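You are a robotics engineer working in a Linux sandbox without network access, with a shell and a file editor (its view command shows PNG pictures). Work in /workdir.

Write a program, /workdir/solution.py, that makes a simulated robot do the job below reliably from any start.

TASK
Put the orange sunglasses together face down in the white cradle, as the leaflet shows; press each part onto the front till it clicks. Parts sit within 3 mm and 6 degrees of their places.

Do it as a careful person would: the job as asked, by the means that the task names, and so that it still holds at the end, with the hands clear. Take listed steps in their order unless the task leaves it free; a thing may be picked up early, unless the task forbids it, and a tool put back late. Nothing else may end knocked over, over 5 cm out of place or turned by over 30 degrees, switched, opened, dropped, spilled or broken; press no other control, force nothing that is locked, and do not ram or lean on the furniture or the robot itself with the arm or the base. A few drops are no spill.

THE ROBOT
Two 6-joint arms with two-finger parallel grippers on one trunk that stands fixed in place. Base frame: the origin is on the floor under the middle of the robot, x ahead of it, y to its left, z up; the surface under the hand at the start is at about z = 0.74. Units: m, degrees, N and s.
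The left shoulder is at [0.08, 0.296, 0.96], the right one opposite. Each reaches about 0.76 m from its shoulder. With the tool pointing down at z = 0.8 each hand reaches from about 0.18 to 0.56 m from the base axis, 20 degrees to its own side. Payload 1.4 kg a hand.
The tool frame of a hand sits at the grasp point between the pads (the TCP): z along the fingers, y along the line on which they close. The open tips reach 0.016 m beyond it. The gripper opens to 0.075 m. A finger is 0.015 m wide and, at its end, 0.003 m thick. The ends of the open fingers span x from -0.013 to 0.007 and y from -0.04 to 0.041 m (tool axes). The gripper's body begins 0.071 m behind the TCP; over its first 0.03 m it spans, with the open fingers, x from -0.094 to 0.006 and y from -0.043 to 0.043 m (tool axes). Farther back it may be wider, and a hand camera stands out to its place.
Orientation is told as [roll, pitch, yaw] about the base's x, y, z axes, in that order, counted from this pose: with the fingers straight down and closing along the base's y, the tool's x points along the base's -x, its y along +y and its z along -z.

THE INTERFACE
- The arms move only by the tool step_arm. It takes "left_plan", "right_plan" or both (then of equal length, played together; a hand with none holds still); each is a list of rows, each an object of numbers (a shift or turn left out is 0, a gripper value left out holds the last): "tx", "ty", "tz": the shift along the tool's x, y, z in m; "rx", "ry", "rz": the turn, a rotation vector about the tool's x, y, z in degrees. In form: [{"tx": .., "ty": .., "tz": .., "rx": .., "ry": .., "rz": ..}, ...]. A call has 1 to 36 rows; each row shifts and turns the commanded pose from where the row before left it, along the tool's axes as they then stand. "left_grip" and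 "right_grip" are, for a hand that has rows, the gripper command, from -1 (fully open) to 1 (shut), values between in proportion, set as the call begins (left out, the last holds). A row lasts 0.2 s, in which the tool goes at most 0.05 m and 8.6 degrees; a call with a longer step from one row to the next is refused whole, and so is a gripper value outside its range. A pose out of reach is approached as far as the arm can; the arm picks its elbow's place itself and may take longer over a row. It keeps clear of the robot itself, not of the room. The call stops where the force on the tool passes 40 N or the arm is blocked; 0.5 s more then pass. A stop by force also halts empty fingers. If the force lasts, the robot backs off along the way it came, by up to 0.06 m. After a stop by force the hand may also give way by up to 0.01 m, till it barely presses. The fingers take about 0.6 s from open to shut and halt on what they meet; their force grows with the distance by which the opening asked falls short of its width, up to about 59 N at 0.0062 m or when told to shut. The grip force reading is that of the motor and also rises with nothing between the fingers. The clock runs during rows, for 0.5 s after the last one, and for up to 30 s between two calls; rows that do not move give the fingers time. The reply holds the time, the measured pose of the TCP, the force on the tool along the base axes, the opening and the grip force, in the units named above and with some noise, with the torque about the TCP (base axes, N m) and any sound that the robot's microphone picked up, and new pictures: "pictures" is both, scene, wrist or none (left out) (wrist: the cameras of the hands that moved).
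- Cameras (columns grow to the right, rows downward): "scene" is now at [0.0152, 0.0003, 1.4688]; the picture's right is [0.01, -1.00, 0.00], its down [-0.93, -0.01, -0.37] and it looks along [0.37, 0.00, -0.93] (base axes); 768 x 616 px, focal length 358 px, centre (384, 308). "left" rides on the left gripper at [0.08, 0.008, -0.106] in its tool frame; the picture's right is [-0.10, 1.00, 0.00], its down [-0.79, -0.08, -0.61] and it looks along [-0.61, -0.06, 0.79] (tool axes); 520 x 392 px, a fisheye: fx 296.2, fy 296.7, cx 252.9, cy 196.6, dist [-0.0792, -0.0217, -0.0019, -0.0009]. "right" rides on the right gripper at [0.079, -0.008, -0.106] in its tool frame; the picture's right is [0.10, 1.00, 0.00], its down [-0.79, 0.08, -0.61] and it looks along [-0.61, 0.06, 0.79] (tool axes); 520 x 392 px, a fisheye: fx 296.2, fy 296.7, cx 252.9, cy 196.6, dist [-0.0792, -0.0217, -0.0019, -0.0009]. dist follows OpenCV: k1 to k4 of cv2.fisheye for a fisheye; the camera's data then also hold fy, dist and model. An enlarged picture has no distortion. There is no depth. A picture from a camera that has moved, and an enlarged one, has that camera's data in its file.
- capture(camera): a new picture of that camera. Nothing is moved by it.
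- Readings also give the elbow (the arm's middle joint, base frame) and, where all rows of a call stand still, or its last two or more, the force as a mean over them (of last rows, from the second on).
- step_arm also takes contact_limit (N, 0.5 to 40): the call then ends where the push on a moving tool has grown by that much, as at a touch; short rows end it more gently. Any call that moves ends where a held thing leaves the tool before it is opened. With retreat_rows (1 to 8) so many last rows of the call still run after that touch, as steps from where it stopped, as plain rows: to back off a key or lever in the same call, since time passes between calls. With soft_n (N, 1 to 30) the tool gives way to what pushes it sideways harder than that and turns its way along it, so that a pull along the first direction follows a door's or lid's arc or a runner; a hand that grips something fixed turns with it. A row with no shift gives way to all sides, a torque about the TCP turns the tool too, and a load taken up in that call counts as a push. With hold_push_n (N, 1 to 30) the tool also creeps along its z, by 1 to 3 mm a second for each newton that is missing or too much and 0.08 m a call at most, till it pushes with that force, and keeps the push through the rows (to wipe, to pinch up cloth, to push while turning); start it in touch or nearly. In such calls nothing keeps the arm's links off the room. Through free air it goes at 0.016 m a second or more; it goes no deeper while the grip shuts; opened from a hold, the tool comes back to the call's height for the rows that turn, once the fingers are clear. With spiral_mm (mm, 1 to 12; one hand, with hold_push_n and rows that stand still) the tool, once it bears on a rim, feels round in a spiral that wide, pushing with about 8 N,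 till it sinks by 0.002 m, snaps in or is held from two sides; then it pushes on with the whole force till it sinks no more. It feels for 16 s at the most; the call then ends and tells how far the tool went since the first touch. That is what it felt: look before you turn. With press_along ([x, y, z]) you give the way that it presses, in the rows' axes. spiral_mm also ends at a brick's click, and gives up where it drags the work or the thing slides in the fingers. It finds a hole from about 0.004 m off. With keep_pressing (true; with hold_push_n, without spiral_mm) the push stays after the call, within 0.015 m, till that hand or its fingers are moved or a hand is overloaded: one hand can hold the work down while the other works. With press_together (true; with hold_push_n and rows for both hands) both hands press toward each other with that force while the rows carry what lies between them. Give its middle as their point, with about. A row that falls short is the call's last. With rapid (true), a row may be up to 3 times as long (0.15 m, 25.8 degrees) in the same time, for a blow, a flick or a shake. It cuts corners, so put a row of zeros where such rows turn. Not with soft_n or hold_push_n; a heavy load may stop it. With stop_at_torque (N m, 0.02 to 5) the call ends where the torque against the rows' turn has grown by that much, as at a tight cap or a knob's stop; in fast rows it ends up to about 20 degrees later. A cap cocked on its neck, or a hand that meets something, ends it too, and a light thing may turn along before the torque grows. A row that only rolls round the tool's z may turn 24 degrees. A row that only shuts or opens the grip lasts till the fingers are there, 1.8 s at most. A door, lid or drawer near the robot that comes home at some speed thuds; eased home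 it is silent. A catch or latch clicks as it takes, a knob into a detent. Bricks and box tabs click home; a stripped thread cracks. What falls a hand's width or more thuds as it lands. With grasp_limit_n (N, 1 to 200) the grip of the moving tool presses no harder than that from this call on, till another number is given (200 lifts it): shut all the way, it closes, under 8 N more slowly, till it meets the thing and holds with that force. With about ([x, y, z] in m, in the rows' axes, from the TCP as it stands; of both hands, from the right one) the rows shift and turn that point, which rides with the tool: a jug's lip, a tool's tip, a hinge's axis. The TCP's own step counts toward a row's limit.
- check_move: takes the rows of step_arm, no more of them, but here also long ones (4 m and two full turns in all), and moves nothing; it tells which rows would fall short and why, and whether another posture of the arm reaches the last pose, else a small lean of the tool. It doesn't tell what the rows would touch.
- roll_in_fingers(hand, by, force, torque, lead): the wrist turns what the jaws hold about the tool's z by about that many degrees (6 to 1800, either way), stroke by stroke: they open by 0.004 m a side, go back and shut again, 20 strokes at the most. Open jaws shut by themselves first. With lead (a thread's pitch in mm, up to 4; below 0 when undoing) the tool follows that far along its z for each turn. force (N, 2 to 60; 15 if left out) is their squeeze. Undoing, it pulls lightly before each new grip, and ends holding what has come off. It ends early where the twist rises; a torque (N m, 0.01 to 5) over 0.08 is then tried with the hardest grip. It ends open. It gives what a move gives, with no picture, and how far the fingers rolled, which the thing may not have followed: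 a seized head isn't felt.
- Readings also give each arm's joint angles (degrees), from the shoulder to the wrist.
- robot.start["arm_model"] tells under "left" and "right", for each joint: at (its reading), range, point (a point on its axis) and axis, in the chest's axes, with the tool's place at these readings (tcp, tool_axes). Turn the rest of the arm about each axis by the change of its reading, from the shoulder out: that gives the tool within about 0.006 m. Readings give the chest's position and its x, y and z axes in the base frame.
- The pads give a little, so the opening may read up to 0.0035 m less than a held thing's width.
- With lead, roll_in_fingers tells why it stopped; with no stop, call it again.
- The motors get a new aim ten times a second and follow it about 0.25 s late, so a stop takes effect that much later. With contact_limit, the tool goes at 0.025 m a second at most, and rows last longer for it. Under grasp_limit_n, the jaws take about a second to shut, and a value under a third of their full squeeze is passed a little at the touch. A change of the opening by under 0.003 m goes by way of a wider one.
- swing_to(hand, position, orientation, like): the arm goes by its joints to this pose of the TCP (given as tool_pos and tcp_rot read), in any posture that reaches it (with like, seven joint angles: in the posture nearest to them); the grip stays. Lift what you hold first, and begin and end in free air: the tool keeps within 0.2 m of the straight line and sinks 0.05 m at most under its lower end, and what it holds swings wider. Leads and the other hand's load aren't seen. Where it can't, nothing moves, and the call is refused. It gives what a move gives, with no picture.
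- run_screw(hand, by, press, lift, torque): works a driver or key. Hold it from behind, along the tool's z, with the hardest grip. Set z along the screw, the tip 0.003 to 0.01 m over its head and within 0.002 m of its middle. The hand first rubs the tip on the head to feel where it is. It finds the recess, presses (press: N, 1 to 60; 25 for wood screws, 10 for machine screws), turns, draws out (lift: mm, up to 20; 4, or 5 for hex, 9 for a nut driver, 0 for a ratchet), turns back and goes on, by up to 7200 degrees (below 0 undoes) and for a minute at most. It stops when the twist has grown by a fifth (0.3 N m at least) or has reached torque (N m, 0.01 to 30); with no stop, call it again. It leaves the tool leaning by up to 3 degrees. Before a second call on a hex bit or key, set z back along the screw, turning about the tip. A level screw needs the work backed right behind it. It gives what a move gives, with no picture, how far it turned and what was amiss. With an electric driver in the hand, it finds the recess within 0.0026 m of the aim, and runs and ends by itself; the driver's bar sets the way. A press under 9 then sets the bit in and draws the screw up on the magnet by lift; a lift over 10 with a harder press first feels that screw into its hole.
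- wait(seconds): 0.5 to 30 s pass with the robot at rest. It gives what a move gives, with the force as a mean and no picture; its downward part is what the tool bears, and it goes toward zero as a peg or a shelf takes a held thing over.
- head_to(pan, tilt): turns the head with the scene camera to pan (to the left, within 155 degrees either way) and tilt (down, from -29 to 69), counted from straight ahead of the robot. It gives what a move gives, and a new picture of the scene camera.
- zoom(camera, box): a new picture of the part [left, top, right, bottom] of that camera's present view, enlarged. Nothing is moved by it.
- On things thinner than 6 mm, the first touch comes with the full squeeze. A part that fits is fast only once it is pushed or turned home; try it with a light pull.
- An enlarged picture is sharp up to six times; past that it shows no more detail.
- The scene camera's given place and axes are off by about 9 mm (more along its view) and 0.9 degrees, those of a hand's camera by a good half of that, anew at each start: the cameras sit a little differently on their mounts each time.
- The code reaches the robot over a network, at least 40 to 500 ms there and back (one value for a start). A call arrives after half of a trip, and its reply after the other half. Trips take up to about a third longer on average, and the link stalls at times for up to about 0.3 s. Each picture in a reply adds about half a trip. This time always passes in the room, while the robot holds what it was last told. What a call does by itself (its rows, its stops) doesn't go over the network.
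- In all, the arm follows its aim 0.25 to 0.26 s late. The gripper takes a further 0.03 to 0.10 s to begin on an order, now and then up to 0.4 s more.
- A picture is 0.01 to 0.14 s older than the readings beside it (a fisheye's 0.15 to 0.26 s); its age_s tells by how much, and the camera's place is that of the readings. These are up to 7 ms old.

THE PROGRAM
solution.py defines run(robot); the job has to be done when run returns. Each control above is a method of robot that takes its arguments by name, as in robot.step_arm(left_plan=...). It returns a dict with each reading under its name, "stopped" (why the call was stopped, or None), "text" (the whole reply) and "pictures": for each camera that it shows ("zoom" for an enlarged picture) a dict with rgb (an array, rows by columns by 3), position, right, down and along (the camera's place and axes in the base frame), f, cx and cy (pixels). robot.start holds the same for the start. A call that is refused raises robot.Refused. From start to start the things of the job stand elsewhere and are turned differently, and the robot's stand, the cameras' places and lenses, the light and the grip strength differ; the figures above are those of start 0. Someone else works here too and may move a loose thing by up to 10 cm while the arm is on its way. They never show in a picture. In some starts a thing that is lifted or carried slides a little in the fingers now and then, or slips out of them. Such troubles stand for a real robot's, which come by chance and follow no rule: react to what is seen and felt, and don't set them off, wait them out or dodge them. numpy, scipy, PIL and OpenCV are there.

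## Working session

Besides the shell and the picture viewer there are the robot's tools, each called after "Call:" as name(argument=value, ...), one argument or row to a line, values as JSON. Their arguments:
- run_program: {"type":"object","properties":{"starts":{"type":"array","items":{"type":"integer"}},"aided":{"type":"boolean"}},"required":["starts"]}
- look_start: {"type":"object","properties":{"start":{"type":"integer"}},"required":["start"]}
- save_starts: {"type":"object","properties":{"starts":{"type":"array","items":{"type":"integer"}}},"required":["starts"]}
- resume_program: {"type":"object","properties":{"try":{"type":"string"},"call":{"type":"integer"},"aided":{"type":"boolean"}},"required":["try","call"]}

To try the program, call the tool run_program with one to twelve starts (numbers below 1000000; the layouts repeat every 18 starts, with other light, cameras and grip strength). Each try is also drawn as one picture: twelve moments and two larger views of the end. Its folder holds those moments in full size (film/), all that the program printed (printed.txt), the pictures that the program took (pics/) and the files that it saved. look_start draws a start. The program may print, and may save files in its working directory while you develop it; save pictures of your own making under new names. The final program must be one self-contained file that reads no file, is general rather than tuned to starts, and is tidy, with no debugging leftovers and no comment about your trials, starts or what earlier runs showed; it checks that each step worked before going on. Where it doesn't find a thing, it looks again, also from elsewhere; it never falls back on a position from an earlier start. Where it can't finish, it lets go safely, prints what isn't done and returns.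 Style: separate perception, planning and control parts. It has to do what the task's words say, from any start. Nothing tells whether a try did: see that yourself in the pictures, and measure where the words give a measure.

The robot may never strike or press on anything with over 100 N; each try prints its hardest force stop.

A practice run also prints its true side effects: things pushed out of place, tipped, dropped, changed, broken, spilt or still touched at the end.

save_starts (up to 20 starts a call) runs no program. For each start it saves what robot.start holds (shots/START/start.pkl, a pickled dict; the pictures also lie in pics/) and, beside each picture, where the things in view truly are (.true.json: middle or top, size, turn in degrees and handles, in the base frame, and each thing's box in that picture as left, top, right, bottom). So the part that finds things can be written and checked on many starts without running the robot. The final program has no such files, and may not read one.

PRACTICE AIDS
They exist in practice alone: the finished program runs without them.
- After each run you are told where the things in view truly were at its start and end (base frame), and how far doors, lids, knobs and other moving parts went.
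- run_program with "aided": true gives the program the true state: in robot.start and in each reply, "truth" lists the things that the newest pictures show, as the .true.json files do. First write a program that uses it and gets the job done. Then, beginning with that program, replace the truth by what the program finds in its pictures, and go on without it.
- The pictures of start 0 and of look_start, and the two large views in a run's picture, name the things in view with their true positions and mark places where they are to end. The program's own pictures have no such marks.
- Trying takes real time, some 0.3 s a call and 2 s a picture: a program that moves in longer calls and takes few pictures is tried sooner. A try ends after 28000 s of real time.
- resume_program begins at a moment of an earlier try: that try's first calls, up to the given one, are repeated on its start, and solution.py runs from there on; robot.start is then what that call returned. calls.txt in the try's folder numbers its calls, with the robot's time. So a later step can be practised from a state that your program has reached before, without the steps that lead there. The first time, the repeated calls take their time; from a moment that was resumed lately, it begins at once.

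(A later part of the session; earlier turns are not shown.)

```bash
cd /workdir; cat src/00_head.py src/10_shapes.py src/15_things.py
```

```text
"""Assembles the orange sunglasses in the white cradle, in the order of the leaflet."""

from contextlib import suppress
from itertools import product

import cv2
import numpy as np
from scipy.spatial.transform import Rotation

MM = 0.001
UP = np.array([0.0, 0.0, 1.0])


# ======================================================================================
# Geometry: poses are 4 x 4 matrices, lengths metres, angles degrees
# ======================================================================================

def pose(rotation=None, position=(0, 0, 0)):
    matrix = np.eye(4)
    if rotation is not None:
        matrix[:3, :3] = rotation
    matrix[:3, 3] = position
    return matrix


def shift(x=0.0, y=0.0, z=0.0):
    return pose(None, (x, y, z))


def turn(axis, degrees):
    return pose(Rotation.from_euler(axis, degrees, degrees=True).as_matrix())


def inverse(matrix):
    return pose(matrix[:3, :3].T, -matrix[:3, :3].T @ matrix[:3, 3])


def apply(matrix, points):
    return np.asarray(points) @ matrix[:3, :3].T + matrix[:3, 3]


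def rotation_vector(matrix):
    return Rotation.from_matrix(matrix[:3, :3]).as_rotvec()


def angle_of(matrix):
    return np.degrees(np.linalg.norm(rotation_vector(matrix)))


def yaw_of(matrix):
    return np.degrees(np.arctan2(matrix[1, 0], matrix[0, 0]))


def tilt_of(matrix):
    return np.degrees(np.arccos(np.clip(matrix[2, 2], -1, 1)))


def raised(place, height):
    return shift(z=height) @ place


def levelled(place):
    """A pose's shadow on the plane z = 0."""
    return shift(*place[:2, 3]) @ turn("z", yaw_of(place))


def is_tilted(place):
    return tilt_of(place) > 3.5


def to_twist(matrix):
    """The six numbers of a small motion: shift (m) and rotation vector (radians)."""
    return np.r_[matrix[:3, 3], rotation_vector(matrix)]


def from_twist(twist):
    return pose(Rotation.from_rotvec(twist[3:]).as_matrix(), twist[:3])


def unit(vectors):
    return vectors / np.maximum(np.linalg.norm(vectors, axis=-1, keepdims=True), 1e-12)


def wrap(degrees, period=360.0):
    return (degrees + period / 2) % period - period / 2


# ======================================================================================
# Perception: shapes of the things (outlines in millimetres, counter-clockwise)
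# ======================================================================================

def oval(half_x, half_y, power, x=0.0, y=0.0, count=40):
    """A superellipse."""
    angle = np.arange(count) * 2 * np.pi / count
    cos, sin = np.cos(angle), np.sin(angle)
    return np.c_[x + half_x * np.sign(cos) * np.abs(cos) ** (2 / power),
                 y + half_y * np.sign(sin) * np.abs(sin) ** (2 / power)]


def grown(outline, by):
    """A smooth outline moved outward by a distance."""
    along = unit(np.roll(outline, -1, 0) - np.roll(outline, 1, 0))
    return outline + by * along[:, ::-1] * [1, -1]


def arc(x, y, radius, start, end, count=5):
    angle = np.radians(np.linspace(start, end, count))
    return np.c_[x + radius * np.cos(angle), y + radius * np.sin(angle)]


def box(half_x, half_y, radius=0.0, x=0.0, y=0.0):
    corners = [arc(x + sx * (half_x - radius), y + sy * (half_y - radius), radius,
                   90 * i, 90 * i + 90, 5 if radius else 1)
               for i, (sx, sy) in enumerate([(1, 1), (-1, 1), (-1, -1), (1, -1)])]
    return np.vstack(corners)


def mirrored(half):
    """A whole outline from its right half, given from the bottom to the top."""
    return np.vstack([half, half[::-1] * [-1, 1]])


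class Prism:
    """An outline, with or without holes, drawn out from one height to another."""

    def __init__(self, outline, low, high, holes=(), top=None, place=np.eye(4)):
        def ring(flat, height):
            return apply(place, np.c_[flat, np.full(len(flat), height)] * MM)

        self.axis = place[:3, 2]
        self.rings = [(ring(outline, low), ring(outline if top is None else top, high))]
        self.rings += [(ring(hole[::-1], low), ring(hole[::-1], high)) for hole in holes]

    def edges(self):
        """Yields the edges' starts and ends, the normals of their two faces, and if they bound a hole."""
        for number, (low, high) in enumerate(self.rings):
            next_low, next_high = np.roll(low, -1, 0), np.roll(high, -1, 0)
            wall = unit(np.cross(next_low - low, high - low))
            lid, inner = np.tile(self.axis, (len(low), 1)), np.full(len(low), number > 0)
            yield high, next_high, wall, lid, inner
            yield low, next_low, wall, -lid, inner
            yield low, high, wall, np.roll(wall, 1, 0), inner


class Shape:
    """A solid made of prisms, with points strewn along its edges.

    Its contour is the silhouette or, with lids_only, the rim of its top faces. Of a thing that
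    is sunk into another, the outer edges count only above a height.
    """

    def __init__(self, prisms, tone, bevel=0.0, spacing=1.0, lids_only=False, above=-1.0):
        self.prisms, self.tone, self.lids_only = prisms, tone, lids_only
        self.bevel = bevel * MM
        groups = [edge for prism in prisms
                  for i, edge in enumerate(prism.edges()) if i % 3 == 0 or not lids_only]
        start, end, first, second, inner = (np.concatenate(column) for column in zip(*groups))
        length = np.linalg.norm(end - start, axis=1)
        counts = np.maximum(1, np.round(length / (spacing * MM))).astype(int)
        index = np.repeat(np.arange(len(start)), counts)
        part = np.concatenate([(np.arange(n) + 0.5) / n for n in counts])[:, None]
        self.first, self.second = first[index], second[index]
        self.tangents = unit(end - start)[index]
        inward = (self.first + self.second) / (1.001 + np.sum(self.first * self.second, 1))[:, None]
        self.points = start[index] * (1 - part) + end[index] * part - self.bevel * inward
        self.exposed = inner[index] | (self.points[:, 2] > above * MM)
        self.middle = (self.points.min(0) + self.points.max(0)) / 2

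    def draw(self, view, place, mask=None):
        """Fills the shape's silhouette into a mask; place is its pose in the camera's frame."""
        mask = np.zeros(view.size[::-1], np.uint8) if mask is None else mask
        for prism in self.prisms:
            rings = [[np.round(np.clip(view.project(apply(place, ring)), -9e3, 9e3) * 8).astype(np.int32)
                      for ring in pair] for pair in prism.rings]
            for level in (1,) if self.lids_only else (0, 1):
                cv2.fillPoly(mask, [pair[level] for pair in rings], 1, shift=3)
            if not self.lids_only:
                for low, high in rings:
                    for wall in np.stack([low, np.roll(low, -1, 0), np.roll(high, -1, 0), high], 1):
                        cv2.fillConvexPoly(mask, wall, 1, shift=3)
        return mask

    def contour_points(self, place, chosen):
        """The chosen edge points in the camera's frame, with the contour's outward normals."""
        points = apply(place, self.points[chosen])
        outward = (self.first if self.lids_only else self.first + self.second)[chosen] @ place[:3, :3].T
        normals = unit(np.cross(self.tangents[chosen] @ place[:3, :3].T, points))
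        normals *= np.sign(np.sum(normals * outward, 1))[:, None]
        return points + self.bevel * normals, normals

    def contour(self, view, place, hidden=None):
        """Indices of the edge points that lie on the contour and in sight."""
        if self.lids_only:
            chosen = np.arange(len(self.points))
        else:
            sight = self.points - inverse(place)[:3, 3]
            grazed = np.sum(self.first * sight, 1) * np.sum(self.second * sight, 1) < 0
            chosen = np.flatnonzero(grazed & self.exposed)
        points, normals = self.contour_points(place, chosen)
        pixels, across = view.project_edges(points, normals)
        inside = view.contains(pixels, 4) & (points[:, 2] > 0.02)
        chosen, pixels, across = chosen[inside], pixels[inside], across[inside]
        reach = 2.2 + 0.5 * self.bevel * view.focal / points[inside, 2:]
        clear = view.lookup(self.draw(view, place), pixels + across * reach) == 0
        if hidden is not None:
            clear &= view.lookup(hidden, pixels) == 0
        return chosen[clear]



TABLE_Z = 0.74
SIDES = (1, -1)
LENS_X, WALL_Z, LEDGE_Z, FACE_Z, SOCKET_Z, PEG, TANG = 34.5, 2.0, 3.1, 5.1, 14.2, 5.8, 9.0
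LEAFLET_WIDTH, LEAFLET_DEPTH, LEAFLET_HEIGHT = 0.42, 0.193, 0.265


def front_outline(margin=0.0):
    """The outline of the front; its origin lies between the lenses, its y points to the brow."""
    rim = oval(30.75 + margin, 25.36 + margin, 2.6, LENS_X)
    end = [[64.9 + margin, 7.1 - margin], [73.5 + margin, 7.1 - margin],
           [73.5 + margin, 23 + margin], [66 + margin, 23 + margin]]
    return mirrored(np.vstack([[[3.5 - margin, 2.1 - margin]], rim[20:], rim[:1], end,
                               arc(59, 24.15, 7 + margin, 0, 90)]))


def socket_prisms(place):
    return [Prism(box(6.05, 7.95, 0, side * 67.45, 15.05), 0, SOCKET_Z, place=place) for side in SIDES]


def front_shape(empty_rims=SIDES, above=-1.0, place=np.eye(4)):
    """The front, with holes in the rims that have no lens."""
    solids = [(front_outline(), 0, FACE_Z, [oval(26.4, 20.9, 2.8, side * LENS_X) for side in empty_rims])]
    for side in empty_rims:
        solids.append((oval(27, 21.5, 2.8, side * LENS_X), 0, LEDGE_Z, [oval(24, 18.5, 2.9, side * LENS_X)]))
    for side in SIDES:
        solids.append((oval(1.8, 1.8, 2, side * 22, 26, 12), FACE_Z, FACE_Z + PEG))
    return Shape([Prism(*solid, place=place) for solid in solids] + socket_prisms(place), "orange", 0.7, above=above)


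def lens_outline(x=0.0):
    return oval(25.85, 20.35, 2.8, x)


def glazing_shape(sides, place):
    """What stands out of the front of the lenses in it."""
    return Shape([Prism(lens_outline(side * LENS_X), FACE_Z - 0.4, LEDGE_Z + 4, place=place) for side in sides],
                 "green", 0.7)


def cradle_shape():
    """The two walls of the cradle, in the frame of the front that lies in it."""
    slot, near, far = 18.1, -39.8, 46.0
    pocket = front_outline(1.09)
    pocket = pocket[:len(pocket) // 2]
    pocket = pocket[pocket[:, 0] > slot + 1]
    wall = np.vstack([[[slot, near]], arc(80, near + 7.9, 7.9, -90, 0), arc(80, far - 7.9, 7.9, 0, 90),
                      [[slot, far], [slot, pocket[-1, 1]]], pocket[::-1], [[slot, -23.0]]])
    return Shape([Prism(wall, 0, WALL_Z), Prism(wall[::-1] * [-1, 1], 0, WALL_Z)], "white", lids_only=True)


def cradle_top():
    return Shape([Prism(box(87.9, 42.9, 7.9, 0, 3.1), 0, WALL_Z)], "white", spacing=2, lids_only=True)


def pad_shape():
    top = mirrored(np.vstack([[[3.2, -7.45]], arc(8.73, -18.38, 2.06, -163, 17, 7), [[6.45, -4]],
                              arc(4.55, 5.6, 1.9, 0, 90)]))
    return Shape([Prism(top, 7, 13), Prism(box(6.45, 7.5, 1.9), 0, 7)], "cream", 0.5, 0.6)


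def temple_shape(tang):
    """A temple on end; its origin lies on the shoulder above the tang, its hook points to -y."""
    outline = np.array([[5.7, 0], [3.26, 92.4], [-17.1, 129.6], [-24.1, 125.7], [-3.26, 90.7], [-5.7, 0]])
    on_edge = pose([[0, 0, 1], [1, 0, 0], [0, 1, 0]])
    return Shape([Prism(outline, -2.5, 2.5, place=on_edge)] + [Prism(box(2, 3.5), -TANG, 1)] * tang, "orange", 0.6)


def finger_shape(opening, whole=False):
    """The fingertips in the tool's frame or, if whole, all of the gripper that its camera sees."""
    levels = [(-30, 1.37, 15.29), (-11.18, 0.21, 7.71), (16, 0, 2.85)]  # height, inner and outer face
    prisms = []
    if whole:
        levels.insert(0, (-58, 1.4, 30))
        prisms.append(Prism(box(53, 70, 0, -41), -100, -54))
    for side in SIDES:
        def section(z, inner, outer):
            far, inner, outer = -4.07 - 0.94 * (16 - z), opening / 2 / MM + inner, opening / 2 / MM + outer
            return np.array([[far, inner], [7, inner], [7, outer], [far, outer]])[::side] * [1, side]

        prisms += [Prism(section(*low), low[0], high[0], top=section(*high))
                   for low, high in zip(levels, levels[1:])]
    return Shape(prisms, "black", 0.1, 0.7)


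class Kind:
    """A sort of thing: its shape, the heights above the table at which it rests, its symmetry,
    and how far it is apt to lean when it has been dropped or jolted."""

    def __init__(self, name, shape, rests, period=360, tilt=0, whole=None):
        self.name, self.shape, self.period, self.tilt = name, shape, period, tilt
        self.whole = whole or shape  # with what is not of its colour
        self.rests = [TABLE_Z + rest * MM for rest in rests]


CRADLE = Kind("cradle", cradle_shape(), [22])
FRONT = Kind("front", front_shape(), [24, 0], tilt=14)
LENS = Kind("lens", Shape([Prism(lens_outline(), 0, 4)], "green", 0.7), [24, 0], 180, 16)
PAD = Kind("nose pad", pad_shape(), [0])
BAR = Kind("brow bar", Shape([Prism(box(42.5, 4.5, 4.4), 0, 12)], "black", 0.7), [0], 180, 14)
TEMPLE = Kind("temple", temple_shape(tang=False), [20], tilt=5, whole=temple_shape(tang=True))
```

```bash
cd /workdir; cat src/20_track.py src/30_scene.py
```

```text
# ======================================================================================
# Perception: pictures, and fitting a shape to them
# ======================================================================================

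GREY = 130.0  # pictures are balanced so that the table has this level in each colour


def creaminess(red, green, blue):
    warmth = cv2.GaussianBlur((red - blue) / (red + blue + 10), (0, 0), 1.3)
    return 8 * np.minimum(warmth, 0.1) - 2.5 * np.maximum(warmth - 0.2, 0)


def greenness(red, green, _):
    """Levels off early, and bridges thin highlights, so that a lens's dull edge counts as lens."""
    return cv2.morphologyEx(3.5 * np.clip((green - red) / (green + red + 20), -0.03, 0.12), cv2.MORPH_CLOSE, disc(2))


def disc(radius):
    return cv2.getStructuringElement(cv2.MORPH_ELLIPSE, (2 * int(radius) + 1,) * 2)


def widened(mask, pixels):
    return cv2.dilate(mask, disc(pixels))


TONES = {  # each is high on a thing of that colour and low around it
    "orange": lambda r, g, b: np.maximum((r - b) / (r + b + 20), 0),
    "green": greenness,
    "black": lambda r, g, b: -0.5 * np.log(r + g + b + 25),
    "white": lambda r, g, b: 0.8 * np.log(g + 2 * b + 40),
    "cream": creaminess,
}
EDGE_WEIGHT = 0.3  # neighbouring edge points err together, so each counts for less than one
SWELL = 0.00015


def balanced(rgb, gains):
    """A picture times gains. What was too bright for the camera has lost its colour, and is taken for cream."""
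    glare = np.clip((rgb[..., 1:2] - 222.0) / 24, 0, 1)
    rgb = rgb * np.asarray(gains)
    return np.float32(rgb + glare * np.maximum(rgb[..., 2:] * [1.12, 1.08, 1] - rgb, 0))


class View:
    """A picture with its camera's data."""

    def __init__(self, picture, balance=None):
        self.rgb = np.float32(picture["rgb"]) if balance is None else balanced(picture["rgb"], balance)
        self.size = self.rgb.shape[1::-1]
        axes = np.array([picture["right"], picture["down"], picture["along"]]).T
        self.camera = pose(Rotation.from_matrix(axes).as_matrix(), picture["position"])
        self.focal = picture["f"]
        self.scale = np.array([picture["f"], picture.get("fy", picture["f"])])
        self.fisheye = picture.get("dist") if picture.get("model") == "fisheye" else None
        self.centre = np.array([picture["cx"], picture["cy"]]) - (0.5 if self.fisheye is None else 0.78)
        self._tones = {}

    def tone(self, name):
        if name not in self._tones:
            smooth = cv2.GaussianBlur(self.rgb, (0, 0), 0.7)
            self._tones[name] = TONES[name](*cv2.split(smooth)).astype(np.float32)
        return self._tones[name]

    def project(self, points):
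        """Pixels of points that are given in the camera's frame."""
        if self.fisheye is None:
            return self.centre + self.scale * points[..., :2] / np.maximum(points[..., 2:], 0.005)
        radius = np.linalg.norm(points[..., :2], axis=-1, keepdims=True)
        angle = np.minimum(np.arctan2(radius, points[..., 2:]), 1.3)
        bent = angle * np.polyval(np.r_[self.fisheye[::-1], 1], angle ** 2)
        return self.centre + self.scale * points[..., :2] * bent / np.maximum(radius, 1e-9)

    def project_edges(self, points, normals):
        """Pixels of contour points, and the directions across the contour there."""
        pixels = self.project(points)
        along = unit(self.project(points + 1e-4 * np.cross(normals, unit(points))) - pixels)
        across = along[:, ::-1] * [1, -1]
        outward = self.project(points + 1e-4 * normals) - pixels
        return pixels, across * np.sign(np.sum(across * outward, 1))[:, None]

    def ray(self, pixel):
        """The direction, in the camera's frame, in which a pixel looks."""
        flat = (np.asarray(pixel, float) - self.centre) / self.scale
        if self.fisheye is None:
            return unit(np.r_[flat, 1.0])
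        angles = np.linspace(0, 1.3, 131)
        bent = angles * np.polyval(np.r_[self.fisheye[::-1], 1], angles ** 2)
        angle = np.interp(np.linalg.norm(flat), bent, angles)
        return np.r_[unit(flat) * np.sin(angle), np.cos(angle)]

    def on_plane(self, pixels, height):
        """Where the rays through pixels meet a level plane, in the base frame."""
        rays = np.array([self.ray(pixel) for pixel in np.reshape(pixels, (-1, 2))]) @ self.camera[:3, :3].T
        return self.camera[:3, 3] + rays * (height - self.camera[2, 3]) / np.minimum(rays[:, 2:], -0.05)

    def box_around(self, points, margin, least):
        """A square part of the picture that holds points of the camera's frame."""
        pixels = np.clip(self.project(points), 0, self.size)
        low, high = pixels.min(0), pixels.max(0)
        half = max((high - low).max() / 2 + margin * self.focal / np.linalg.norm(points.mean(0)), least / 2)
        half = min(half, min(self.size) / 2)
        middle = np.clip((low + high) / 2, half, np.array(self.size) - half)
        return [float(value) for value in np.r_[middle - half, middle + half]]

    def balance(self):
        """The gains that would turn the table in this picture grey."""
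        grid = np.stack(np.meshgrid(np.linspace(0.3, 0.55, 25), np.linspace(-0.3, 0.3, 60), TABLE_Z), -1)
        pixels = self.project(apply(inverse(self.camera), grid.reshape(-1, 3)))
        colours = self.lookup(cv2.blur(self.rgb, (3, 3)), pixels[self.contains(pixels, 20)])
        light = colours.sum(1)
        plain = colours[np.abs(light / np.median(light) - 1) < 0.15]
        return GREY * 3 / np.median(light) / np.median(plain / plain.mean(1, keepdims=True), 0)

    def contains(self, pixels, margin=0):
        return np.all((pixels >= margin) & (pixels <= np.array(self.size) - 1 - margin), axis=-1)

    def lookup(self, image, pixels):
        column, row = np.clip(np.round(pixels), 0, np.array(self.size) - 1).astype(int).T
        return image[row, column]


def profiles(image, pixels, across, reach):
    """The image along short lines that cross a contour from within."""
    steps = np.arange(-reach, reach + 1, dtype=np.float32)[None, :, None]
    total = 0
    for side in (-1.2, 0.0, 1.2):
        grid = ((pixels + side * across[:, ::-1] * [1, -1])[:, None] + steps * across[:, None]).astype(np.float32)
        total = total + cv2.remap(image, grid, None, cv2.INTER_LINEAR, borderMode=cv2.BORDER_REPLICATE)
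    return total / 3


def find_edges(view, tone, pixels, across, reach):
    """How far outward of each contour point the picture's edge lies, and how strong it is."""
    line = profiles(view.tone(tone), pixels, across, reach + 2)
    drop = line[:, :-2] - line[:, 2:]
    steps = np.arange(-reach, reach + 1)
    peaks = np.where((drop[:, 1:-1] >= drop[:, :-2]) & (drop[:, 1:-1] >= drop[:, 2:]), drop[:, 1:-1], 0)
    best = np.argmax(peaks * np.exp(-0.5 * (steps / reach) ** 2), 1)
    strength = np.maximum(peaks[np.arange(len(best)), best], 0)
    offset = steps[best].astype(float)
    colours = profiles(view.rgb, pixels + across * offset[:, None], across, 3)
    contrast = colours[:, :2].mean(1) - colours[:, -2:].mean(1)
    slope = np.maximum(np.einsum("nsc,nc->ns", colours[:, :-1] - colours[:, 1:], contrast), 0) ** 2
    offset += slope @ np.arange(-2.5, 3) / np.maximum(slope.sum(1), 1e-6)
    return offset, strength


class Fit:
    """A shape's pose in a camera's frame, with how well the pictures bear it out."""

    def __init__(self, place, support=0.0, count=0, information=np.zeros((6, 6))):
        self.place, self.support, self.count, self.information = place, support, count, information


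def match_contour(shape, view, place, hidden, reach, swell):
    """Edge offsets (pixels), their weights, and their derivatives by the shape's motion and swelling."""
    chosen = shape.contour(view, place, hidden)
    if len(chosen) == 0:
        return np.zeros(0), np.zeros(0), np.zeros((0, 7))
    points, normals = shape.contour_points(place, chosen)
    points = points + swell * normals
    pixels, across = view.project_edges(points, normals)
    offset, strength = find_edges(view, shape.tone, pixels, across, reach)
    gain = np.sum((view.project(points + 1e-4 * normals) - pixels) * across, 1) / 1e-4
    local = normals @ place[:3, :3]
    slopes = np.c_[local, np.cross(shape.points[chosen], local), np.ones(len(chosen))] * gain[:, None]
    return offset, np.clip(strength / 0.12, 0, 1) * (strength > 0.025), slopes


def refine(sights, place, prior, slack, reaches=(8, 5, 3, 3, 2)):
    """Moves a thing till its contour lies on the edges in pictures that were taken from one spot.

    Each sight is a shape, a view and a mask of what is hidden in it. The pose is drawn toward
    prior within slack: three lengths and three angles (radians) in the thing's frame. Blur and
    glare make things look a little fatter or leaner, so each sight may also swell.
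    """
    pull = np.diag(np.r_[slack, [SWELL] * len(sights)] ** -2.0)
    swells = np.zeros(len(sights))
    for reach in reaches:
        matches = [match_contour(shape, view, place, hidden, reach, swell)
                   for (shape, view, hidden), swell in zip(sights, swells)]
        offset, trust, slopes = (np.concatenate(column) for column in zip(*matches))
        owners = np.repeat(np.eye(len(sights)), [len(match[0]) for match in matches], 0)
        slopes = np.c_[slopes[:, :6], slopes[:, 6:] * owners]
        drift, step = np.r_[to_twist(inverse(place) @ prior), -swells], np.zeros(len(pull))
        for width in (reach, reach / 2, reach / 3, reach / 4):
            weight = EDGE_WEIGHT * trust / (1 + ((offset - slopes @ step) / width) ** 2) ** 2 / max(1, reach / 3)
            information = slopes.T @ (slopes * weight[:, None])
            step = np.linalg.solve(information + pull, slopes.T @ (weight * offset) + pull @ drift)
        place = place @ from_twist(step[:6])
        swells = np.clip(swells + step[6:], -3 * SWELL, 3 * SWELL)
    agreeing = (np.abs(offset - slopes @ step) < 1.3) & (trust > 0)
    fit = Fit(place, agreeing.sum() / max(len(offset), 1), int(agreeing.sum()), information[:6, :6])
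    note(None, fit, swells)
    return fit


def turned_about_middle(shape, yaw):
    return shift(*shape.middle) @ turn("z", yaw) @ shift(*-shape.middle)


def search(shape, view, place, span, yaws=(0,), hidden=None, keep=1):
    """The best poses when the shape slides over the picture by up to span pixels and turns."""
    shrink = max(1.0, span / 30)
    tone = view.tone(shape.tone)
    tone = cv2.resize(cv2.GaussianBlur(tone, (0, 0), 0.6 * shrink), None, fx=1 / shrink, fy=1 / shrink,
                      interpolation=cv2.INTER_AREA)
    slope = np.dstack(np.gradient(tone)[::-1])
    slope /= np.linalg.norm(slope, axis=2, keepdims=True) + 0.04
    cells = int(np.ceil(span / shrink))
    slope = np.pad(slope, ((cells + 1, cells + 1), (cells + 1, cells + 1), (0, 0)))
    found = []
    for yaw in yaws:
        turned = place @ turned_about_middle(shape, yaw)
        chosen = shape.contour(view, turned, hidden)
        chosen = chosen[::max(1, len(chosen) // 120)]
        if len(chosen) < 8:
            continue
        pixels, across = view.project_edges(*shape.contour_points(turned, chosen))
        corners = np.round((pixels + 0.5) / shrink + 0.5).astype(int)
        score = -sum(slope[row:row + 2 * cells + 1, column:column + 2 * cells + 1] @ normal
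                     for (column, row), normal in zip(corners, across.astype(np.float32))) / len(chosen)
        moved = (np.array(np.unravel_index(np.argmax(score), score.shape))[::-1] - cells) * shrink
        middle = apply(turned, shape.middle)
        swing = np.cross(unit(middle), view.ray(view.project(middle) + moved))
        found.append((score.max(), from_twist(np.r_[0, 0, 0, swing]) @ turned))
    return [candidate for _, candidate in sorted(found, key=lambda item: -item[0])[:keep]]


def acquire(sights, place, span, yaws, slack, keep=3, level=False):
    """The best fit within span (metres) of a pose, at any of these turns about its z.

    A level thing is sought in the pose's own plane, another at the pose's distance.
    """
    shape, view, hidden = sights[0]
    middle = apply(place, shape.middle)
    fits = []
    for candidate in search(shape, view, place, span * view.focal / np.linalg.norm(middle), yaws, hidden, keep):
        moved = apply(candidate, shape.middle)
        if level:
            moved *= (middle @ place[:3, 2]) / (moved @ place[:3, 2])
        turned = place @ turn("z", yaw_of(inverse(place) @ candidate) * (len(yaws) > 1))
        prior = shift(*moved) @ pose(turned[:3, :3]) @ shift(*-shape.middle)
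        fits.append(refine(sights, prior, prior, slack, (16, 12, 8, 5, 3, 3, 2)))
    return max(fits, key=lambda fit: fit.support * fit.count, default=Fit(place))


def acquire_part(kind, sights, place, span, yaws, slack, level=False):
    """As acquire; but if a part fits poorly as it is thought to lie, it is tried tilted every way."""
    best = acquire(sights, place, span, yaws, slack, level=level)
    if kind.tilt and 0.15 < best.support < 0.8:
        middle, needed = shift(*kind.shape.middle), max(0.62, best.support + 0.12)
        slack = np.r_[slack[:2], slack[2] * kind.tilt / 5, [np.radians(kind.tilt)] * 2, slack[5]]
        for axis, side in product("xy", SIDES):
            tilted = place @ middle @ turn(axis, side * kind.tilt) @ inverse(middle)
            fit = acquire(sights, tilted, span, yaws, slack, keep=2)
            best, needed = (fit, fit.support) if fit.support > needed else (best, needed)
    return best

# ======================================================================================
# Perception: finding the things with the scene camera
# ======================================================================================

WORK_AREA = np.array([[0.08, -0.62], [0.85, 0.58]])
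HEAD_POSES = [(0, 57), (22, 55), (-22, 55), (0, 45), (0, 67)]  # pan and tilt
CELL = 0.004


def without_big_blobs(mask):
    """What is left of a mask once its broad patches are cut out; it parts small things from big neighbours."""
    filled = np.zeros(mask.shape, np.uint8)
    outlines = cv2.findContours(np.uint8(mask), cv2.RETR_EXTERNAL, cv2.CHAIN_APPROX_SIMPLE)[0]
    cv2.drawContours(filled, outlines, -1, 1, -1)
    broad = widened(1 - widened(1 - filled, 7), 8)
    return mask & (broad == 0)


def colour_masks(view):
    """Masks of each tone, from strict to lenient."""
    red, green, blue = cv2.split(cv2.GaussianBlur(view.rgb, (0, 0), 0.6) / np.float32(GREY))
    light = (red + green + blue) / 3
    around = cv2.medianBlur(np.clip(light * 100, 1, 255).astype(np.uint8), 61) / 100
    warmth = (red - blue) / (red + blue + 0.1)
    verdure = (green - red) / (green + red + 0.1)
    smooth = cv2.GaussianBlur(light, (0, 0), 1.2)
    flat = np.hypot(*np.gradient(smooth)) < 0.02 * around
    plain = np.maximum(np.abs(cv2.blur(warmth, (5, 5))), np.abs(cv2.blur(verdure, (5, 5)))) < 0.06
    white = [(light > level * around) & (warmth < 0.15) for level in (1.2, 1.12, 1.06)]
    return {"bare": flat & plain & (np.abs(smooth - around) < 0.12 * around) & (around > 0.55),
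            "orange": [warmth > level for level in (0.5, 0.35, 0.2, 0.1)],
            "green": [verdure > level for level in (0.25, 0.12)],
            "black": [(light < level * around) & (verdure < 0.12) & (warmth < 0.2) for level in (0.45, 0.65)],
            "white": white,
            "cream": [without_big_blobs(mask) for mask in white],
            "paper": [(light > 0.9) & (warmth < 0.15) & (cv2.GaussianBlur(warmth, (0, 0), 1.5) > level)
                      for level in (0.025, 0.015, 0.035)]}


def hulls(mask, least_area):
    outlines = cv2.findContours(mask.astype(np.uint8), cv2.RETR_EXTERNAL, cv2.CHAIN_APPROX_SIMPLE)[0]
    found = [cv2.convexHull(outline) for outline in outlines]
    return sorted((hull for hull in found if cv2.contourArea(hull) >= least_area), key=cv2.contourArea)[::-1]


def extent(points):
    """The middle, the length and width, and the heading of the least rectangle round points."""
    middle, size, heading = cv2.minAreaRect(np.float32(points[:, :2] / MM))
    return np.array(middle) * MM, np.sort(size)[::-1] * MM, heading + 90 * (size[1] > size[0])


def in_work_area(point):
    return bool(np.all((point[:2] > WORK_AREA[0]) & (point[:2] < WORK_AREA[1])))


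def find_leaflet(view, masks):
    """The pose of the leaflet's foot, with y pointing behind it, and its outline in the picture."""
    for mask in masks["paper"]:
        for hull in hulls(cv2.morphologyEx(mask.astype(np.uint8), cv2.MORPH_OPEN, np.ones((5, 5))), 4000):
            corners = view.on_plane(cv2.approxPolyDP(hull, 0.03 * cv2.arcLength(hull, True), True), TABLE_Z)
            near = corners[np.argsort(corners[:, 0])[:2]]
            left, right = near[np.argsort(-near[:, 1])]
            if abs(np.linalg.norm(right - left) - LEAFLET_WIDTH) < 0.04 and in_work_area((left + right) / 2):
                heading = np.degrees(np.arctan2(*(right - left)[1::-1]))
                return shift(*(left + right) / 2) @ turn("z", heading), hull
    return None, None


def size_seen(view, kind, place, height):
    """The length and width of a thing's outline when that is cast on a level plane."""
    pixels = view.project(apply(inverse(view.camera) @ place, kind.shape.points[::4]))
    return extent(view.on_plane(cv2.convexHull(np.float32(pixels)), height))[1]


def bare_share(masks, hull, margin=22):
    """How much bare table there is round an outline."""
    left, top, width, height = cv2.boundingRect(hull)
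    return masks["bare"][max(0, top - margin):top + height + margin, max(0, left - margin):left + width + margin].mean()


def candidates(view, masks, kind, height):
    """Level poses at which a blob has about this kind's colour and size, the likeliest first."""
    middle_z = height + kind.shape.middle[2]
    rated = []
    for mask in masks[kind.shape.tone]:
        for hull in hulls(mask, 8):
            middle, size, heading = extent(view.on_plane(hull, middle_z))
            place = shift(*middle, middle_z) @ turn("z", heading) @ shift(*-kind.shape.middle)
            if in_work_area(middle):
                misfit = min(np.abs(np.log((size + 0.012) / (size_seen(view, kind, option, middle_z) + 0.01))) @ [1.5, 1]
                             for option in (place, place @ turned_about_middle(kind.shape, 90)))
                if misfit < 0.9:
                    rated.append((misfit + 2 * max(0.0, 0.4 - bare_share(masks, hull)), place))
    return [place for _, place in sorted(rated, key=lambda item: item[0])]


def is_dark(view, shape, place):
    """Whether a shape's silhouette is far darker than what surrounds it, as a mere shadow is not."""
    inside = shape.draw(view, place)
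    ring = widened(inside, view.focal / 70) > widened(inside, view.focal / 300)
    return np.median(view.rgb[inside > 0]) < 0.65 * np.median(view.rgb[ring])


def middle_of(kind, place):
    return apply(place, kind.shape.middle)


class Scene:
    """What the head's camera sees of the table."""

    def __init__(self, robot):
        self.robot = robot
        self.view = self.balance = self.masks = self.leaflet = self.leaflet_outline = None

    def look(self, pan, tilt):
        picture = self.robot.head_to(pan=pan, tilt=tilt)["pictures"]["scene"]
        self.balance = View(picture).balance()
        self.view = View(picture, self.balance)
        self.masks = colour_masks(self.view)
        leaflet, self.leaflet_outline = find_leaflet(self.view, self.masks)
        self.leaflet = self.leaflet if leaflet is None else leaflet

    def printed(self, point):
        """Whether what seems to be at a point is a picture on the leaflet."""
        if self.leaflet_outline is None:
            return False
        pixel = self.view.project(apply(inverse(self.view.camera), point))
        _, behind, above = apply(inverse(self.leaflet), point)
        return (cv2.pointPolygonTest(self.leaflet_outline, tuple(map(float, pixel)), False) > 0
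                and behind > above * LEAFLET_DEPTH / 2 / LEAFLET_HEIGHT - 0.01)

    def shows(self, kind, place):
        """Whether the picture has a kind's colour where such a thing is thought to be."""
        pixels = self.view.project(apply(inverse(self.view.camera) @ place, kind.shape.points))
        return self.view.lookup(widened(np.uint8(self.masks[kind.shape.tone][-1]), 3), pixels).mean() > 0.8

    def chart(self, height):
        """A grid of points at a height, and for each whether bare table is seen in its direction."""
        grid = np.stack(np.meshgrid(np.arange(0.1, 0.75, CELL), np.arange(-0.5, 0.5, CELL), height), -1)[:, :, 0]
        pixels = self.view.project(apply(inverse(self.view.camera), grid.reshape(-1, 3)))
        bare = self.view.lookup(self.masks["bare"], pixels) & self.view.contains(pixels, 4)
        return grid, np.uint8(bare).reshape(grid.shape[:2])

    def free_spots(self, radius, count=10):
        """Points on the table, well spread, with nothing but bare table within a radius."""
        grid, bare = self.chart(TABLE_Z)
        room = CELL * cv2.distanceTransform(np.pad(bare, 1), cv2.DIST_L2, 5)[1:-1, 1:-1]
        spots = []
        for point in sorted(grid[room > radius], key=lambda point: np.hypot(point[0] - 0.36, 0.5 * point[1])):
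            if len(spots) < count and all(np.linalg.norm(point - spot) > 0.06 for spot in spots):
                spots.append(point)
        return spots

    def clutter(self, kind, place):
        """Points on the tops of the low things that stand round a part."""
        grid, bare = self.chart(CRADLE.rests[0])
        points = grid[widened(bare, 2) == 0]
        points = points[np.linalg.norm(points - place[:3, 3], axis=1) < 0.16]
        to_camera = inverse(self.view.camera)
        itself = widened(kind.shape.draw(self.view, to_camera @ place), 9)
        return points[self.view.lookup(itself, self.view.project(apply(to_camera, points))) == 0]

    def enlarge(self, points, margin):
        box = self.view.box_around(apply(inverse(self.view.camera), points), margin, 104)
        return View(self.robot.zoom(camera="scene", box=box)["pictures"]["zoom"], self.balance)

    def at_height(self, kind, place, height):
        """Where a thing that was seen at a pose would be if it rested at another height."""
        sight = middle_of(kind, place) - self.view.camera[:3, 3]
        return shift(*sight * (height - place[2, 3]) / sight[2]) @ place

    def in_line(self, point, others):
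        """Whether any of the others is seen in nearly the same direction as a point."""
        camera = self.view.camera[:3, 3]
        return any(np.linalg.norm(np.cross(unit(point - camera), other - camera)) < 0.02 for other in others)

    def confirm(self, kind, guess):
        """The pose of a thing near a guess, by an enlarged picture, or None."""
        view = self.enlarge(apply(guess, kind.shape.points), 0.03)
        fit = acquire_part(kind, [(kind.shape, view, None)], inverse(view.camera) @ guess, 0.025,
                           np.arange(0, kind.period, 7.5), (0.03, 0.03, 0.02, 0.015, 0.015, 0.3))
        if fit.support < 0.6 or kind.shape.tone == "black" and not is_dark(view, kind.shape, fit.place):
            return None
        seen = view.camera @ fit.place
        if is_tilted(seen):
            height = np.mean(kind.rests) + 0.006 * (kind is BAR)
        else:
            height = min(kind.rests, key=lambda rest: abs(rest - seen[2, 3]) + 0.008 * (rest != kind.rests[0]))
            seen = levelled(seen)
        middle = view.on_plane(view.project(middle_of(kind, fit.place)), height + kind.shape.middle[2])[0]
        return pose(seen[:3, :3], middle) @ shift(*-kind.shape.middle)

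    def find(self, kind, count=1, ignore=lambda point: False, spare_tries=4):
        """The poses of up to so many things of a kind."""
        found, tried = [], []
        for guess in candidates(self.view, self.masks, kind, kind.rests[0]):
            middle = middle_of(kind, guess)
            if len(found) == count or len(tried) >= count + spare_tries:
                break
            if self.printed(middle) or ignore(middle) or self.in_line(middle, tried):
                continue
            tried.append(middle)
            place = self.confirm(kind, guess)
            if place is not None:
                middle = middle_of(kind, place)
                if not ignore(middle) and not self.in_line(middle, [middle_of(kind, other) for other in found]):
                    found.append(place)
        return found
```

```bash
cd /workdir; cat src/35_eye.py src/40_chain.py
```

```text
# ======================================================================================
# Perception: measuring with a hand's camera
# ======================================================================================

LEAST_FIELD = 0.075  # a closer look would show the shapes' flaws rather than more detail
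FLAT = (0.002, 0.002, 1e-4, 1e-3, 1e-3, 0.03)  # the slack of a thing that can only slide on a plane


def find_shoulder(view, place):
    """How far below its supposed place a temple ends: the grey tang breaks the orange along its near edge."""
    heights = np.arange(0.035, -0.025, -0.0002)
    near = np.sign(inverse(place)[1, 3]) * 0.005
    line = np.c_[np.zeros_like(heights), np.full_like(heights, near), heights]
    tone = view.lookup(view.tone("orange"), view.project(apply(place, line)))
    ends = heights[tone < 0.55 * np.median(tone[:80])]
    return -ends[0] if len(ends) else 0.0


class Work:
    """The cradle and what has been put together in it so far."""

    def __init__(self, cradle):
        self.cradle = cradle
        self.play = np.eye(4)  # how the front lies in the cradle
        self.done = []  # the steps whose parts are in

    def place_of(self, step):
        return self.cradle @ self.play @ step.seat

    def holds(self, point):
        """Whether a point lies over the cradle."""
        return bool(np.all(np.abs(apply(inverse(self.cradle), point)[:2]) < [0.088, 0.046]))

    def offset(self):
        """How far the ends of the front are from the middle of their play."""
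        ends = np.outer(SIDES, [0.06, 0, 0])
        return np.abs(apply(self.play, ends) - ends).max()

    def sights(self, view, place, hidden):
        """Sights of the cradle, the front and its lenses, for the cradle at a pose in the camera's frame."""
        def covering(shapes, mask):
            drawn = np.zeros_like(mask)
            for shape, seat in shapes:
                shape.draw(view, place @ seat, drawn)
            return mask | widened(drawn, view.focal / 150)

        if not self.done:
            return [(CRADLE.shape, view, hidden)]
        glazed = [np.sign(step.seat[0, 3]) for step in self.done if step.kind is LENS]
        front = front_shape([side for side in SIDES if side not in glazed], WALL_Z + 0.5, self.play)
        hidden = covering([(step.kind.shape, self.play @ step.seat) for step in self.done
                           if step.kind not in (FRONT, LENS)], hidden)
        walls = (CRADLE.shape, view, front.draw(view, place, hidden.copy()))
        if not glazed:
            return [walls, (front, view, hidden)]
        lenses, sockets = glazing_shape(glazed, self.play), Shape(socket_prisms(self.play), "orange", spacing=20)
        return [walls, (front, view, covering([(lenses, np.eye(4))], hidden)),
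                (lenses, view, covering([(sockets, np.eye(4))], hidden))]


class Eye:
    """The camera of a hand."""

    def __init__(self, robot, hand):
        self.robot, self.hand = robot, hand
        self.optics = View(robot.start["pictures"][hand.side])
        self.given_mount = inverse(hand.read_tool) @ self.optics.camera
        self.mount = self.given_mount
        self.balance = None

    def capture(self):
        return View(self.robot.capture(camera=self.hand.side)["pictures"][self.hand.side], self.balance)

    def enlarge(self, points, margin):
        """An enlarged picture of points that are given in the base frame."""
        points = apply(inverse(self.camera), points)
        least = LEAST_FIELD * self.optics.focal / np.linalg.norm(points.mean(0))
        box = self.optics.box_around(points, margin, max(least, 80))
        return View(self.robot.zoom(camera=self.hand.side, box=box)["pictures"]["zoom"], self.balance)

    def balance_colours(self):
        self.balance = self.capture().balance()

    @property
    def camera(self):
        return self.hand.tool @ self.mount

    def covered(self, view, load=None):
        """A mask of what the gripper hides, and the load in it."""
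        tool = inverse(self.mount)
        mask = finger_shape(self.hand.opening + 0.0005, whole=True).draw(view, tool)
        if load:
            load.kind.whole.draw(view, tool @ load.place, mask)
        return widened(mask, 2 + view.focal / 200)

    def finger_sight(self):
        """An enlarged picture of the fingertips as they stand, with their roots masked."""
        given = inverse(self.given_mount)
        tips = np.array([[0.007, -0.042, 0.016], [0.007, 0.042, 0.016], [0.007, 0.0, -0.024]])
        box = self.optics.box_around(apply(given, tips), 0.012, 80)
        view = View(self.robot.zoom(camera=self.hand.side, box=box)["pictures"]["zoom"])
        roots = np.zeros(view.size[::-1], np.uint8)
        roots[int(view.project(apply(given, tips[2]))[1]):] = 1
        return finger_shape(self.hand.opening), view, roots

    def calibrate(self, sights, least):
        """Finds how the camera sits on the hand from sights of the fingers; tells whether it did."""
        given = inverse(self.given_mount)
        slack = (0.004,) * 3 + (0.006,) * 3
        first = acquire(sights[:1], given, 0.016, (0,), slack)
        fit = refine(sights, first.place, given, slack, (14, 10, 8, 5, 3, 3, 2))
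        note('calib', round(fit.support, 2), tw(given @ inverse(fit.place)))
        if fit.support > least:
            self.mount = inverse(fit.place)
        return fit.support > least

    def learn(self, fit, cradle):
        """Corrects the arm's model by a fit of the cradle."""
        seen = self.camera @ fit.place
        axes = np.kron(np.eye(2), seen[:3, :3])
        spread = np.array([0.003, 0.003, 0.002, 0.005, 0.005, 0.01])
        doubt = np.linalg.inv(fit.information / 10 + np.eye(6)) + np.diag(spread ** 2)
        self.hand.chain.learn(self.hand.angles, seen, cradle, axes @ doubt @ axes.T)

    def locate(self, kind, expected, cradle, span, yaws=(0,)):
        """The pose of a part within span of where it is expected, or None. A big one's size tells its height."""
        points = apply(expected, kind.shape.points)
        view = self.enlarge(points, span + 0.008)
        hidden = self.covered(view)
        if points[:, 2].max() < cradle[2, 3]:
            hidden |= widened(cradle_top().draw(view, inverse(self.camera) @ cradle), view.focal / 100)
        tilt = np.radians(kind.tilt / 3) if is_tilted(expected) else 0.01
        slack = [0.02, 0.02, 0.0003 if kind in (PAD, TEMPLE) else 0.004, tilt, tilt, 0.02 if kind is TEMPLE else 0.3]
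        sights, expected = [(kind.shape, view, hidden)], inverse(self.camera) @ expected
        if span > 0.01:
            fit = acquire_part(kind, sights, expected, span, yaws, slack, level=True)
        else:
            fit = acquire(sights, expected, span, yaws, slack, level=True)
        if kind is TEMPLE:  # its long sides fit anywhere along it, so its two ends are sought far and wide
            slack[2] = 0.004 if span > 0.005 else 0.001
            prior = pose(fit.place[:3, :3], expected[:3, 3]) if is_tilted(self.camera @ fit.place) else expected
            by_ends = refine(sights, fit.place, prior, slack, (48, 32, 16, 8, 5, 3, 3, 2))
            fit = by_ends if by_ends.support > fit.support - 0.035 else fit
        note('locate', round(fit.support, 2), fit.count, pw(self.camera @ fit.place))
        least = (0.55 if span > 0.01 else 0.45) - 0.11 * (kind is PAD)  # colours fade in the hand's shadow
        return self.camera @ fit.place if fit.support > least and fit.count > 40 else None

    def fit_work(self, view, work, hidden, span, tilt):
        """The fit of the cradle with what is in it or, if that has moved, of its walls alone; or None.

        It corrects the arm's model, too.
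        """
        expected = inverse(self.camera) @ work.cradle
        slack = (0.02, 0.02, 0.003 + span / 4, tilt, tilt, 0.2)
        yaws = (0,) if span < 0.02 else (-8, -4, 0, 4, 8)
        best = Fit(expected)
        for count in (3, 1) if work.done else (1,):
            if best.support < 0.7:
                sights = work.sights(view, expected, hidden)[:count]
                rough = acquire(sights[1:] + sights[:1], expected, span, yaws, slack, len(yaws) // 2 + 1).place
                fit = refine(work.sights(view, rough, hidden)[:count], rough, expected, slack, (4, 3, 2, 2))
                best = fit if fit.support > best.support and fit.count > 80 else best
        note(None, self, (round(best.support, 2), tw(inverse(expected) @ best.place)))
        if best.support < 0.55:
            return None
        self.learn(best, work.cradle)
        return best

    def locate_work(self, work, span=0.012, tilt=0.015):
        """The pose of the front, or of its place in the empty cradle, as this hand sees it; or None."""
        view = self.capture()
        hidden = self.covered(view, self.hand.load)
        fit = self.fit_work(view, work, hidden, span, tilt)
        if fit is None or not work.done:
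            return fit and self.camera @ fit.place
        sights = work.sights(view, fit.place, hidden)
        walls = refine(sights[:1], fit.place, fit.place, (0.002, 0.002, 0.001, 0.005, 0.005, 0.03), (4, 3, 2))
        front = refine(sights[1:], walls.place, walls.place, FLAT, (6, 4, 3, 2))
        if front.support < 0.5:
            front = acquire(sights[1:], walls.place, 0.02, (-8, -4, 0, 4, 8), FLAT, level=True)
        note(None, self, (*self.swells, round(walls.support, 2), round(front.support, 2)))
        if front.support < 0.5:
            return None
        place = front.place @ work.play
        work.play = levelled(inverse(walls.place) @ place)
        return self.camera @ place

    def inspect_front(self, work):
        """The fits, in the cradle's frame, of the front if it lies flat and if it may lean; or None."""
        view = self.enlarge(apply(work.cradle, CRADLE.shape.points), 0.008)
        hidden = self.covered(view)
        cradle = self.fit_work(view, work, hidden, 0.012, 0.02)
        if cradle is None:
            return None
        sights = [(front_shape(above=WALL_Z + 0.5), view, hidden)]
        flat = acquire(sights, cradle.place, 0.008, (0,), FLAT, level=True)
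        leaning = refine(sights, flat.place, flat.place, (0.003, 0.003, 0.003, 0.1, 0.1, 0.05))
        for fit in (flat, leaning):
            fit.place = inverse(cradle.place) @ fit.place
        return flat, leaning

    def apart(self, kind, first, second):
        """How far apart two poses of a thing, given in the tool's frame, look across the line of sight."""
        first, second = (apply(inverse(self.mount) @ place, kind.shape.points) for place in (first, second))
        return np.linalg.norm(unit(second) * np.linalg.norm(first, axis=1)[:, None] - first, axis=1).mean()

    def measure_load(self, load, slide, swivel):
        """The fit, in the tool's frame, of the part in the fingers, which may have moved by about so much."""
        shape = load.kind.shape
        view = self.enlarge(apply(self.hand.tool @ load.place, shape.points[shape.points[:, 2] < 0.06]), 0.012)
        sights, expected = [(shape, view, self.covered(view))], inverse(self.mount) @ load.place
        if load.kind is TEMPLE:
            expected = expected @ shift(z=-find_shoulder(view, expected))
        fit = refine(sights, expected, expected, load.slack(slide, swivel), (12, 8, 5, 3, 3, 2))
        for span, slack in ((0.008, load.slack(slide, swivel)), (0.015, load.slack([0.005] * 3, 0.2))):
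            if fit.support < 0.7:
                moved = acquire(sights, expected, span, (0,), slack, keep=1)
                fit = moved if moved.support > fit.support + 0.15 else fit
        fit.place = self.mount @ fit.place
        return fit

# ======================================================================================
# Planning: the arm's kinematics
# ======================================================================================

JOINTS = [0, 1, 3, 4, 5, 6]  # the third of the seven readings is a dummy
JOINT_MARGIN, LEAST_ELBOW_BEND, EASY_ELBOW_BEND = 3.0, 22.0, 58.0
FARTHEST = 0.76
FIRST_DOUBT = np.diag(np.r_[np.radians([1, 1, 1.5, 3, 3, 3]), 0.015, 0.015] ** 2)


class Chain:
    """Forward and inverse kinematics of one arm, for many postures at a time.

    Its errors are what the hand camera has shown so far: an offset of each joint (radians)
    and a level shift between the arm and the scene camera (metres).
    """

    def __init__(self, start, side):
        model = start["arm_model"][side]
        chest = pose(np.array(start["chest axes"]).T, start["chest position"])
        self.zero = np.array(model["at"])[JOINTS]
        self.limits = np.array(model["range"])[JOINTS].T + [[JOINT_MARGIN], [-JOINT_MARGIN]]
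        self.limits[0, 2] = LEAST_ELBOW_BEND
        self.points = apply(chest, np.array(model["point"])[JOINTS])
        self.axes = unit(np.array(model["axis"])[JOINTS] @ chest[:3, :3].T)
        tool = chest @ pose(np.array(model["tool_axes"]).T, model["tcp"])
        self.tool = pose(Rotation.from_matrix(tool[:3, :3]).as_matrix(), tool[:3, 3])
        self.errors = np.zeros(8)
        self.doubt = FIRST_DOUBT

    def forward(self, angles, as_read=False):
        """Tool poses, and their twists per radian of each joint, for rows of joint angles."""
        angles = np.atleast_2d(angles)
        errors = self.errors * (not as_read)
        link = np.tile(shift(*errors[6:]), (len(angles), 1, 1))
        axes, points = [], []
        for axis, point, change in zip(self.axes, self.points, (np.radians(angles - self.zero) + errors[:6]).T):
            axes.append(link[:, :3, :3] @ axis)
            points.append(link[:, :3, :3] @ point + link[:, :3, 3])
            joint = np.tile(np.eye(4), (len(angles), 1, 1))
            joint[:, :3, :3] = Rotation.from_rotvec(change[:, None] * axis).as_matrix()
            joint[:, :3, 3] = point - joint[:, :3, :3] @ point
            link = link @ joint
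        tools = link @ self.tool
        axes, points = np.stack(axes, 1), np.stack(points, 1)
        jacobians = np.concatenate([np.cross(axes, tools[:, None, :3, 3] - points), axes], 2)
        return tools, jacobians.transpose(0, 2, 1)

    def solve(self, goals):
        """Joint angles for tool poses, and whether each pose is reached."""
        goals = np.reshape(goals, (-1, 4, 4))
        outward = goals[:, :2, 3] - self.points[0, :2]
        bearing = np.degrees(np.arctan2(outward[:, 1], outward[:, 0]))
        heading = np.degrees(np.arctan2(-goals[:, 0, 1], goals[:, 1, 1]))
        angles = np.tile([0.0, 35, 95, 45, 90, 0], (len(goals), 1))
        angles[:, [0, 5]] = np.c_[bearing, wrap(bearing - heading)] * self.axes[0, 2]
        angles, reached = np.clip(angles, *self.limits), np.zeros(len(goals), bool)
        active = np.flatnonzero(np.linalg.norm(outward, axis=1) < FARTHEST)
        for _ in range(30):
            if len(active) == 0:
                break
            tools, jacobians = self.forward(angles[active])
            turns = Rotation.from_matrix(goals[active, :3, :3] @ tools[:, :3, :3].transpose(0, 2, 1)).as_rotvec()
            errors = np.c_[goals[active, :3, 3] - tools[:, :3, 3], turns]
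            transposed = jacobians.transpose(0, 2, 1)
            steps = np.linalg.solve(transposed @ jacobians + 2e-5 * np.eye(6), transposed @ errors[..., None])
            steps = np.degrees(steps[..., 0])
            steps *= np.minimum(1, 20 / (np.abs(steps).max(1, keepdims=True) + 1e-9))
            angles[active] = np.clip(angles[active] + steps, *self.limits)
            reached[active] = np.abs(errors).max(1) < 3e-4
            active = active[~reached[active]]
        return angles, reached

    def correction(self, angles):
        """What turns the tool's pose as read into its true pose, near this posture."""
        return self.forward(angles)[0][0] @ inverse(self.forward(angles, as_read=True)[0][0])

    def reconsider(self):
        """Lets the next sighting count for more than the earlier ones."""
        self.doubt = self.doubt + FIRST_DOUBT / 4

    def learn(self, angles, seen, known, spread):
        """Updates the errors from a thing seen at one pose that is known, within spread, at another."""
        (tool,), (jacobian,) = self.forward(angles)
        jacobian[:3] += np.cross(jacobian[3:].T, seen[:3, 3] - tool[:3, 3]).T
        slopes = np.c_[jacobian, np.eye(6)[:, :2]]
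        miss = np.r_[known[:3, 3] - seen[:3, 3], rotation_vector(known @ inverse(seen))]
        expected = slopes @ self.doubt @ slopes.T + spread
        expected += np.diag(np.maximum(miss ** 2 / 4 - np.diag(expected), 0) * 20)  # disbelieves outliers
        gain = self.doubt @ slopes.T @ np.linalg.inv(expected)
        self.errors = self.errors + gain @ miss
        self.doubt = self.doubt - gain @ slopes @ self.doubt + np.diag([0.003] * 6 + [0.001] * 2) ** 2
```

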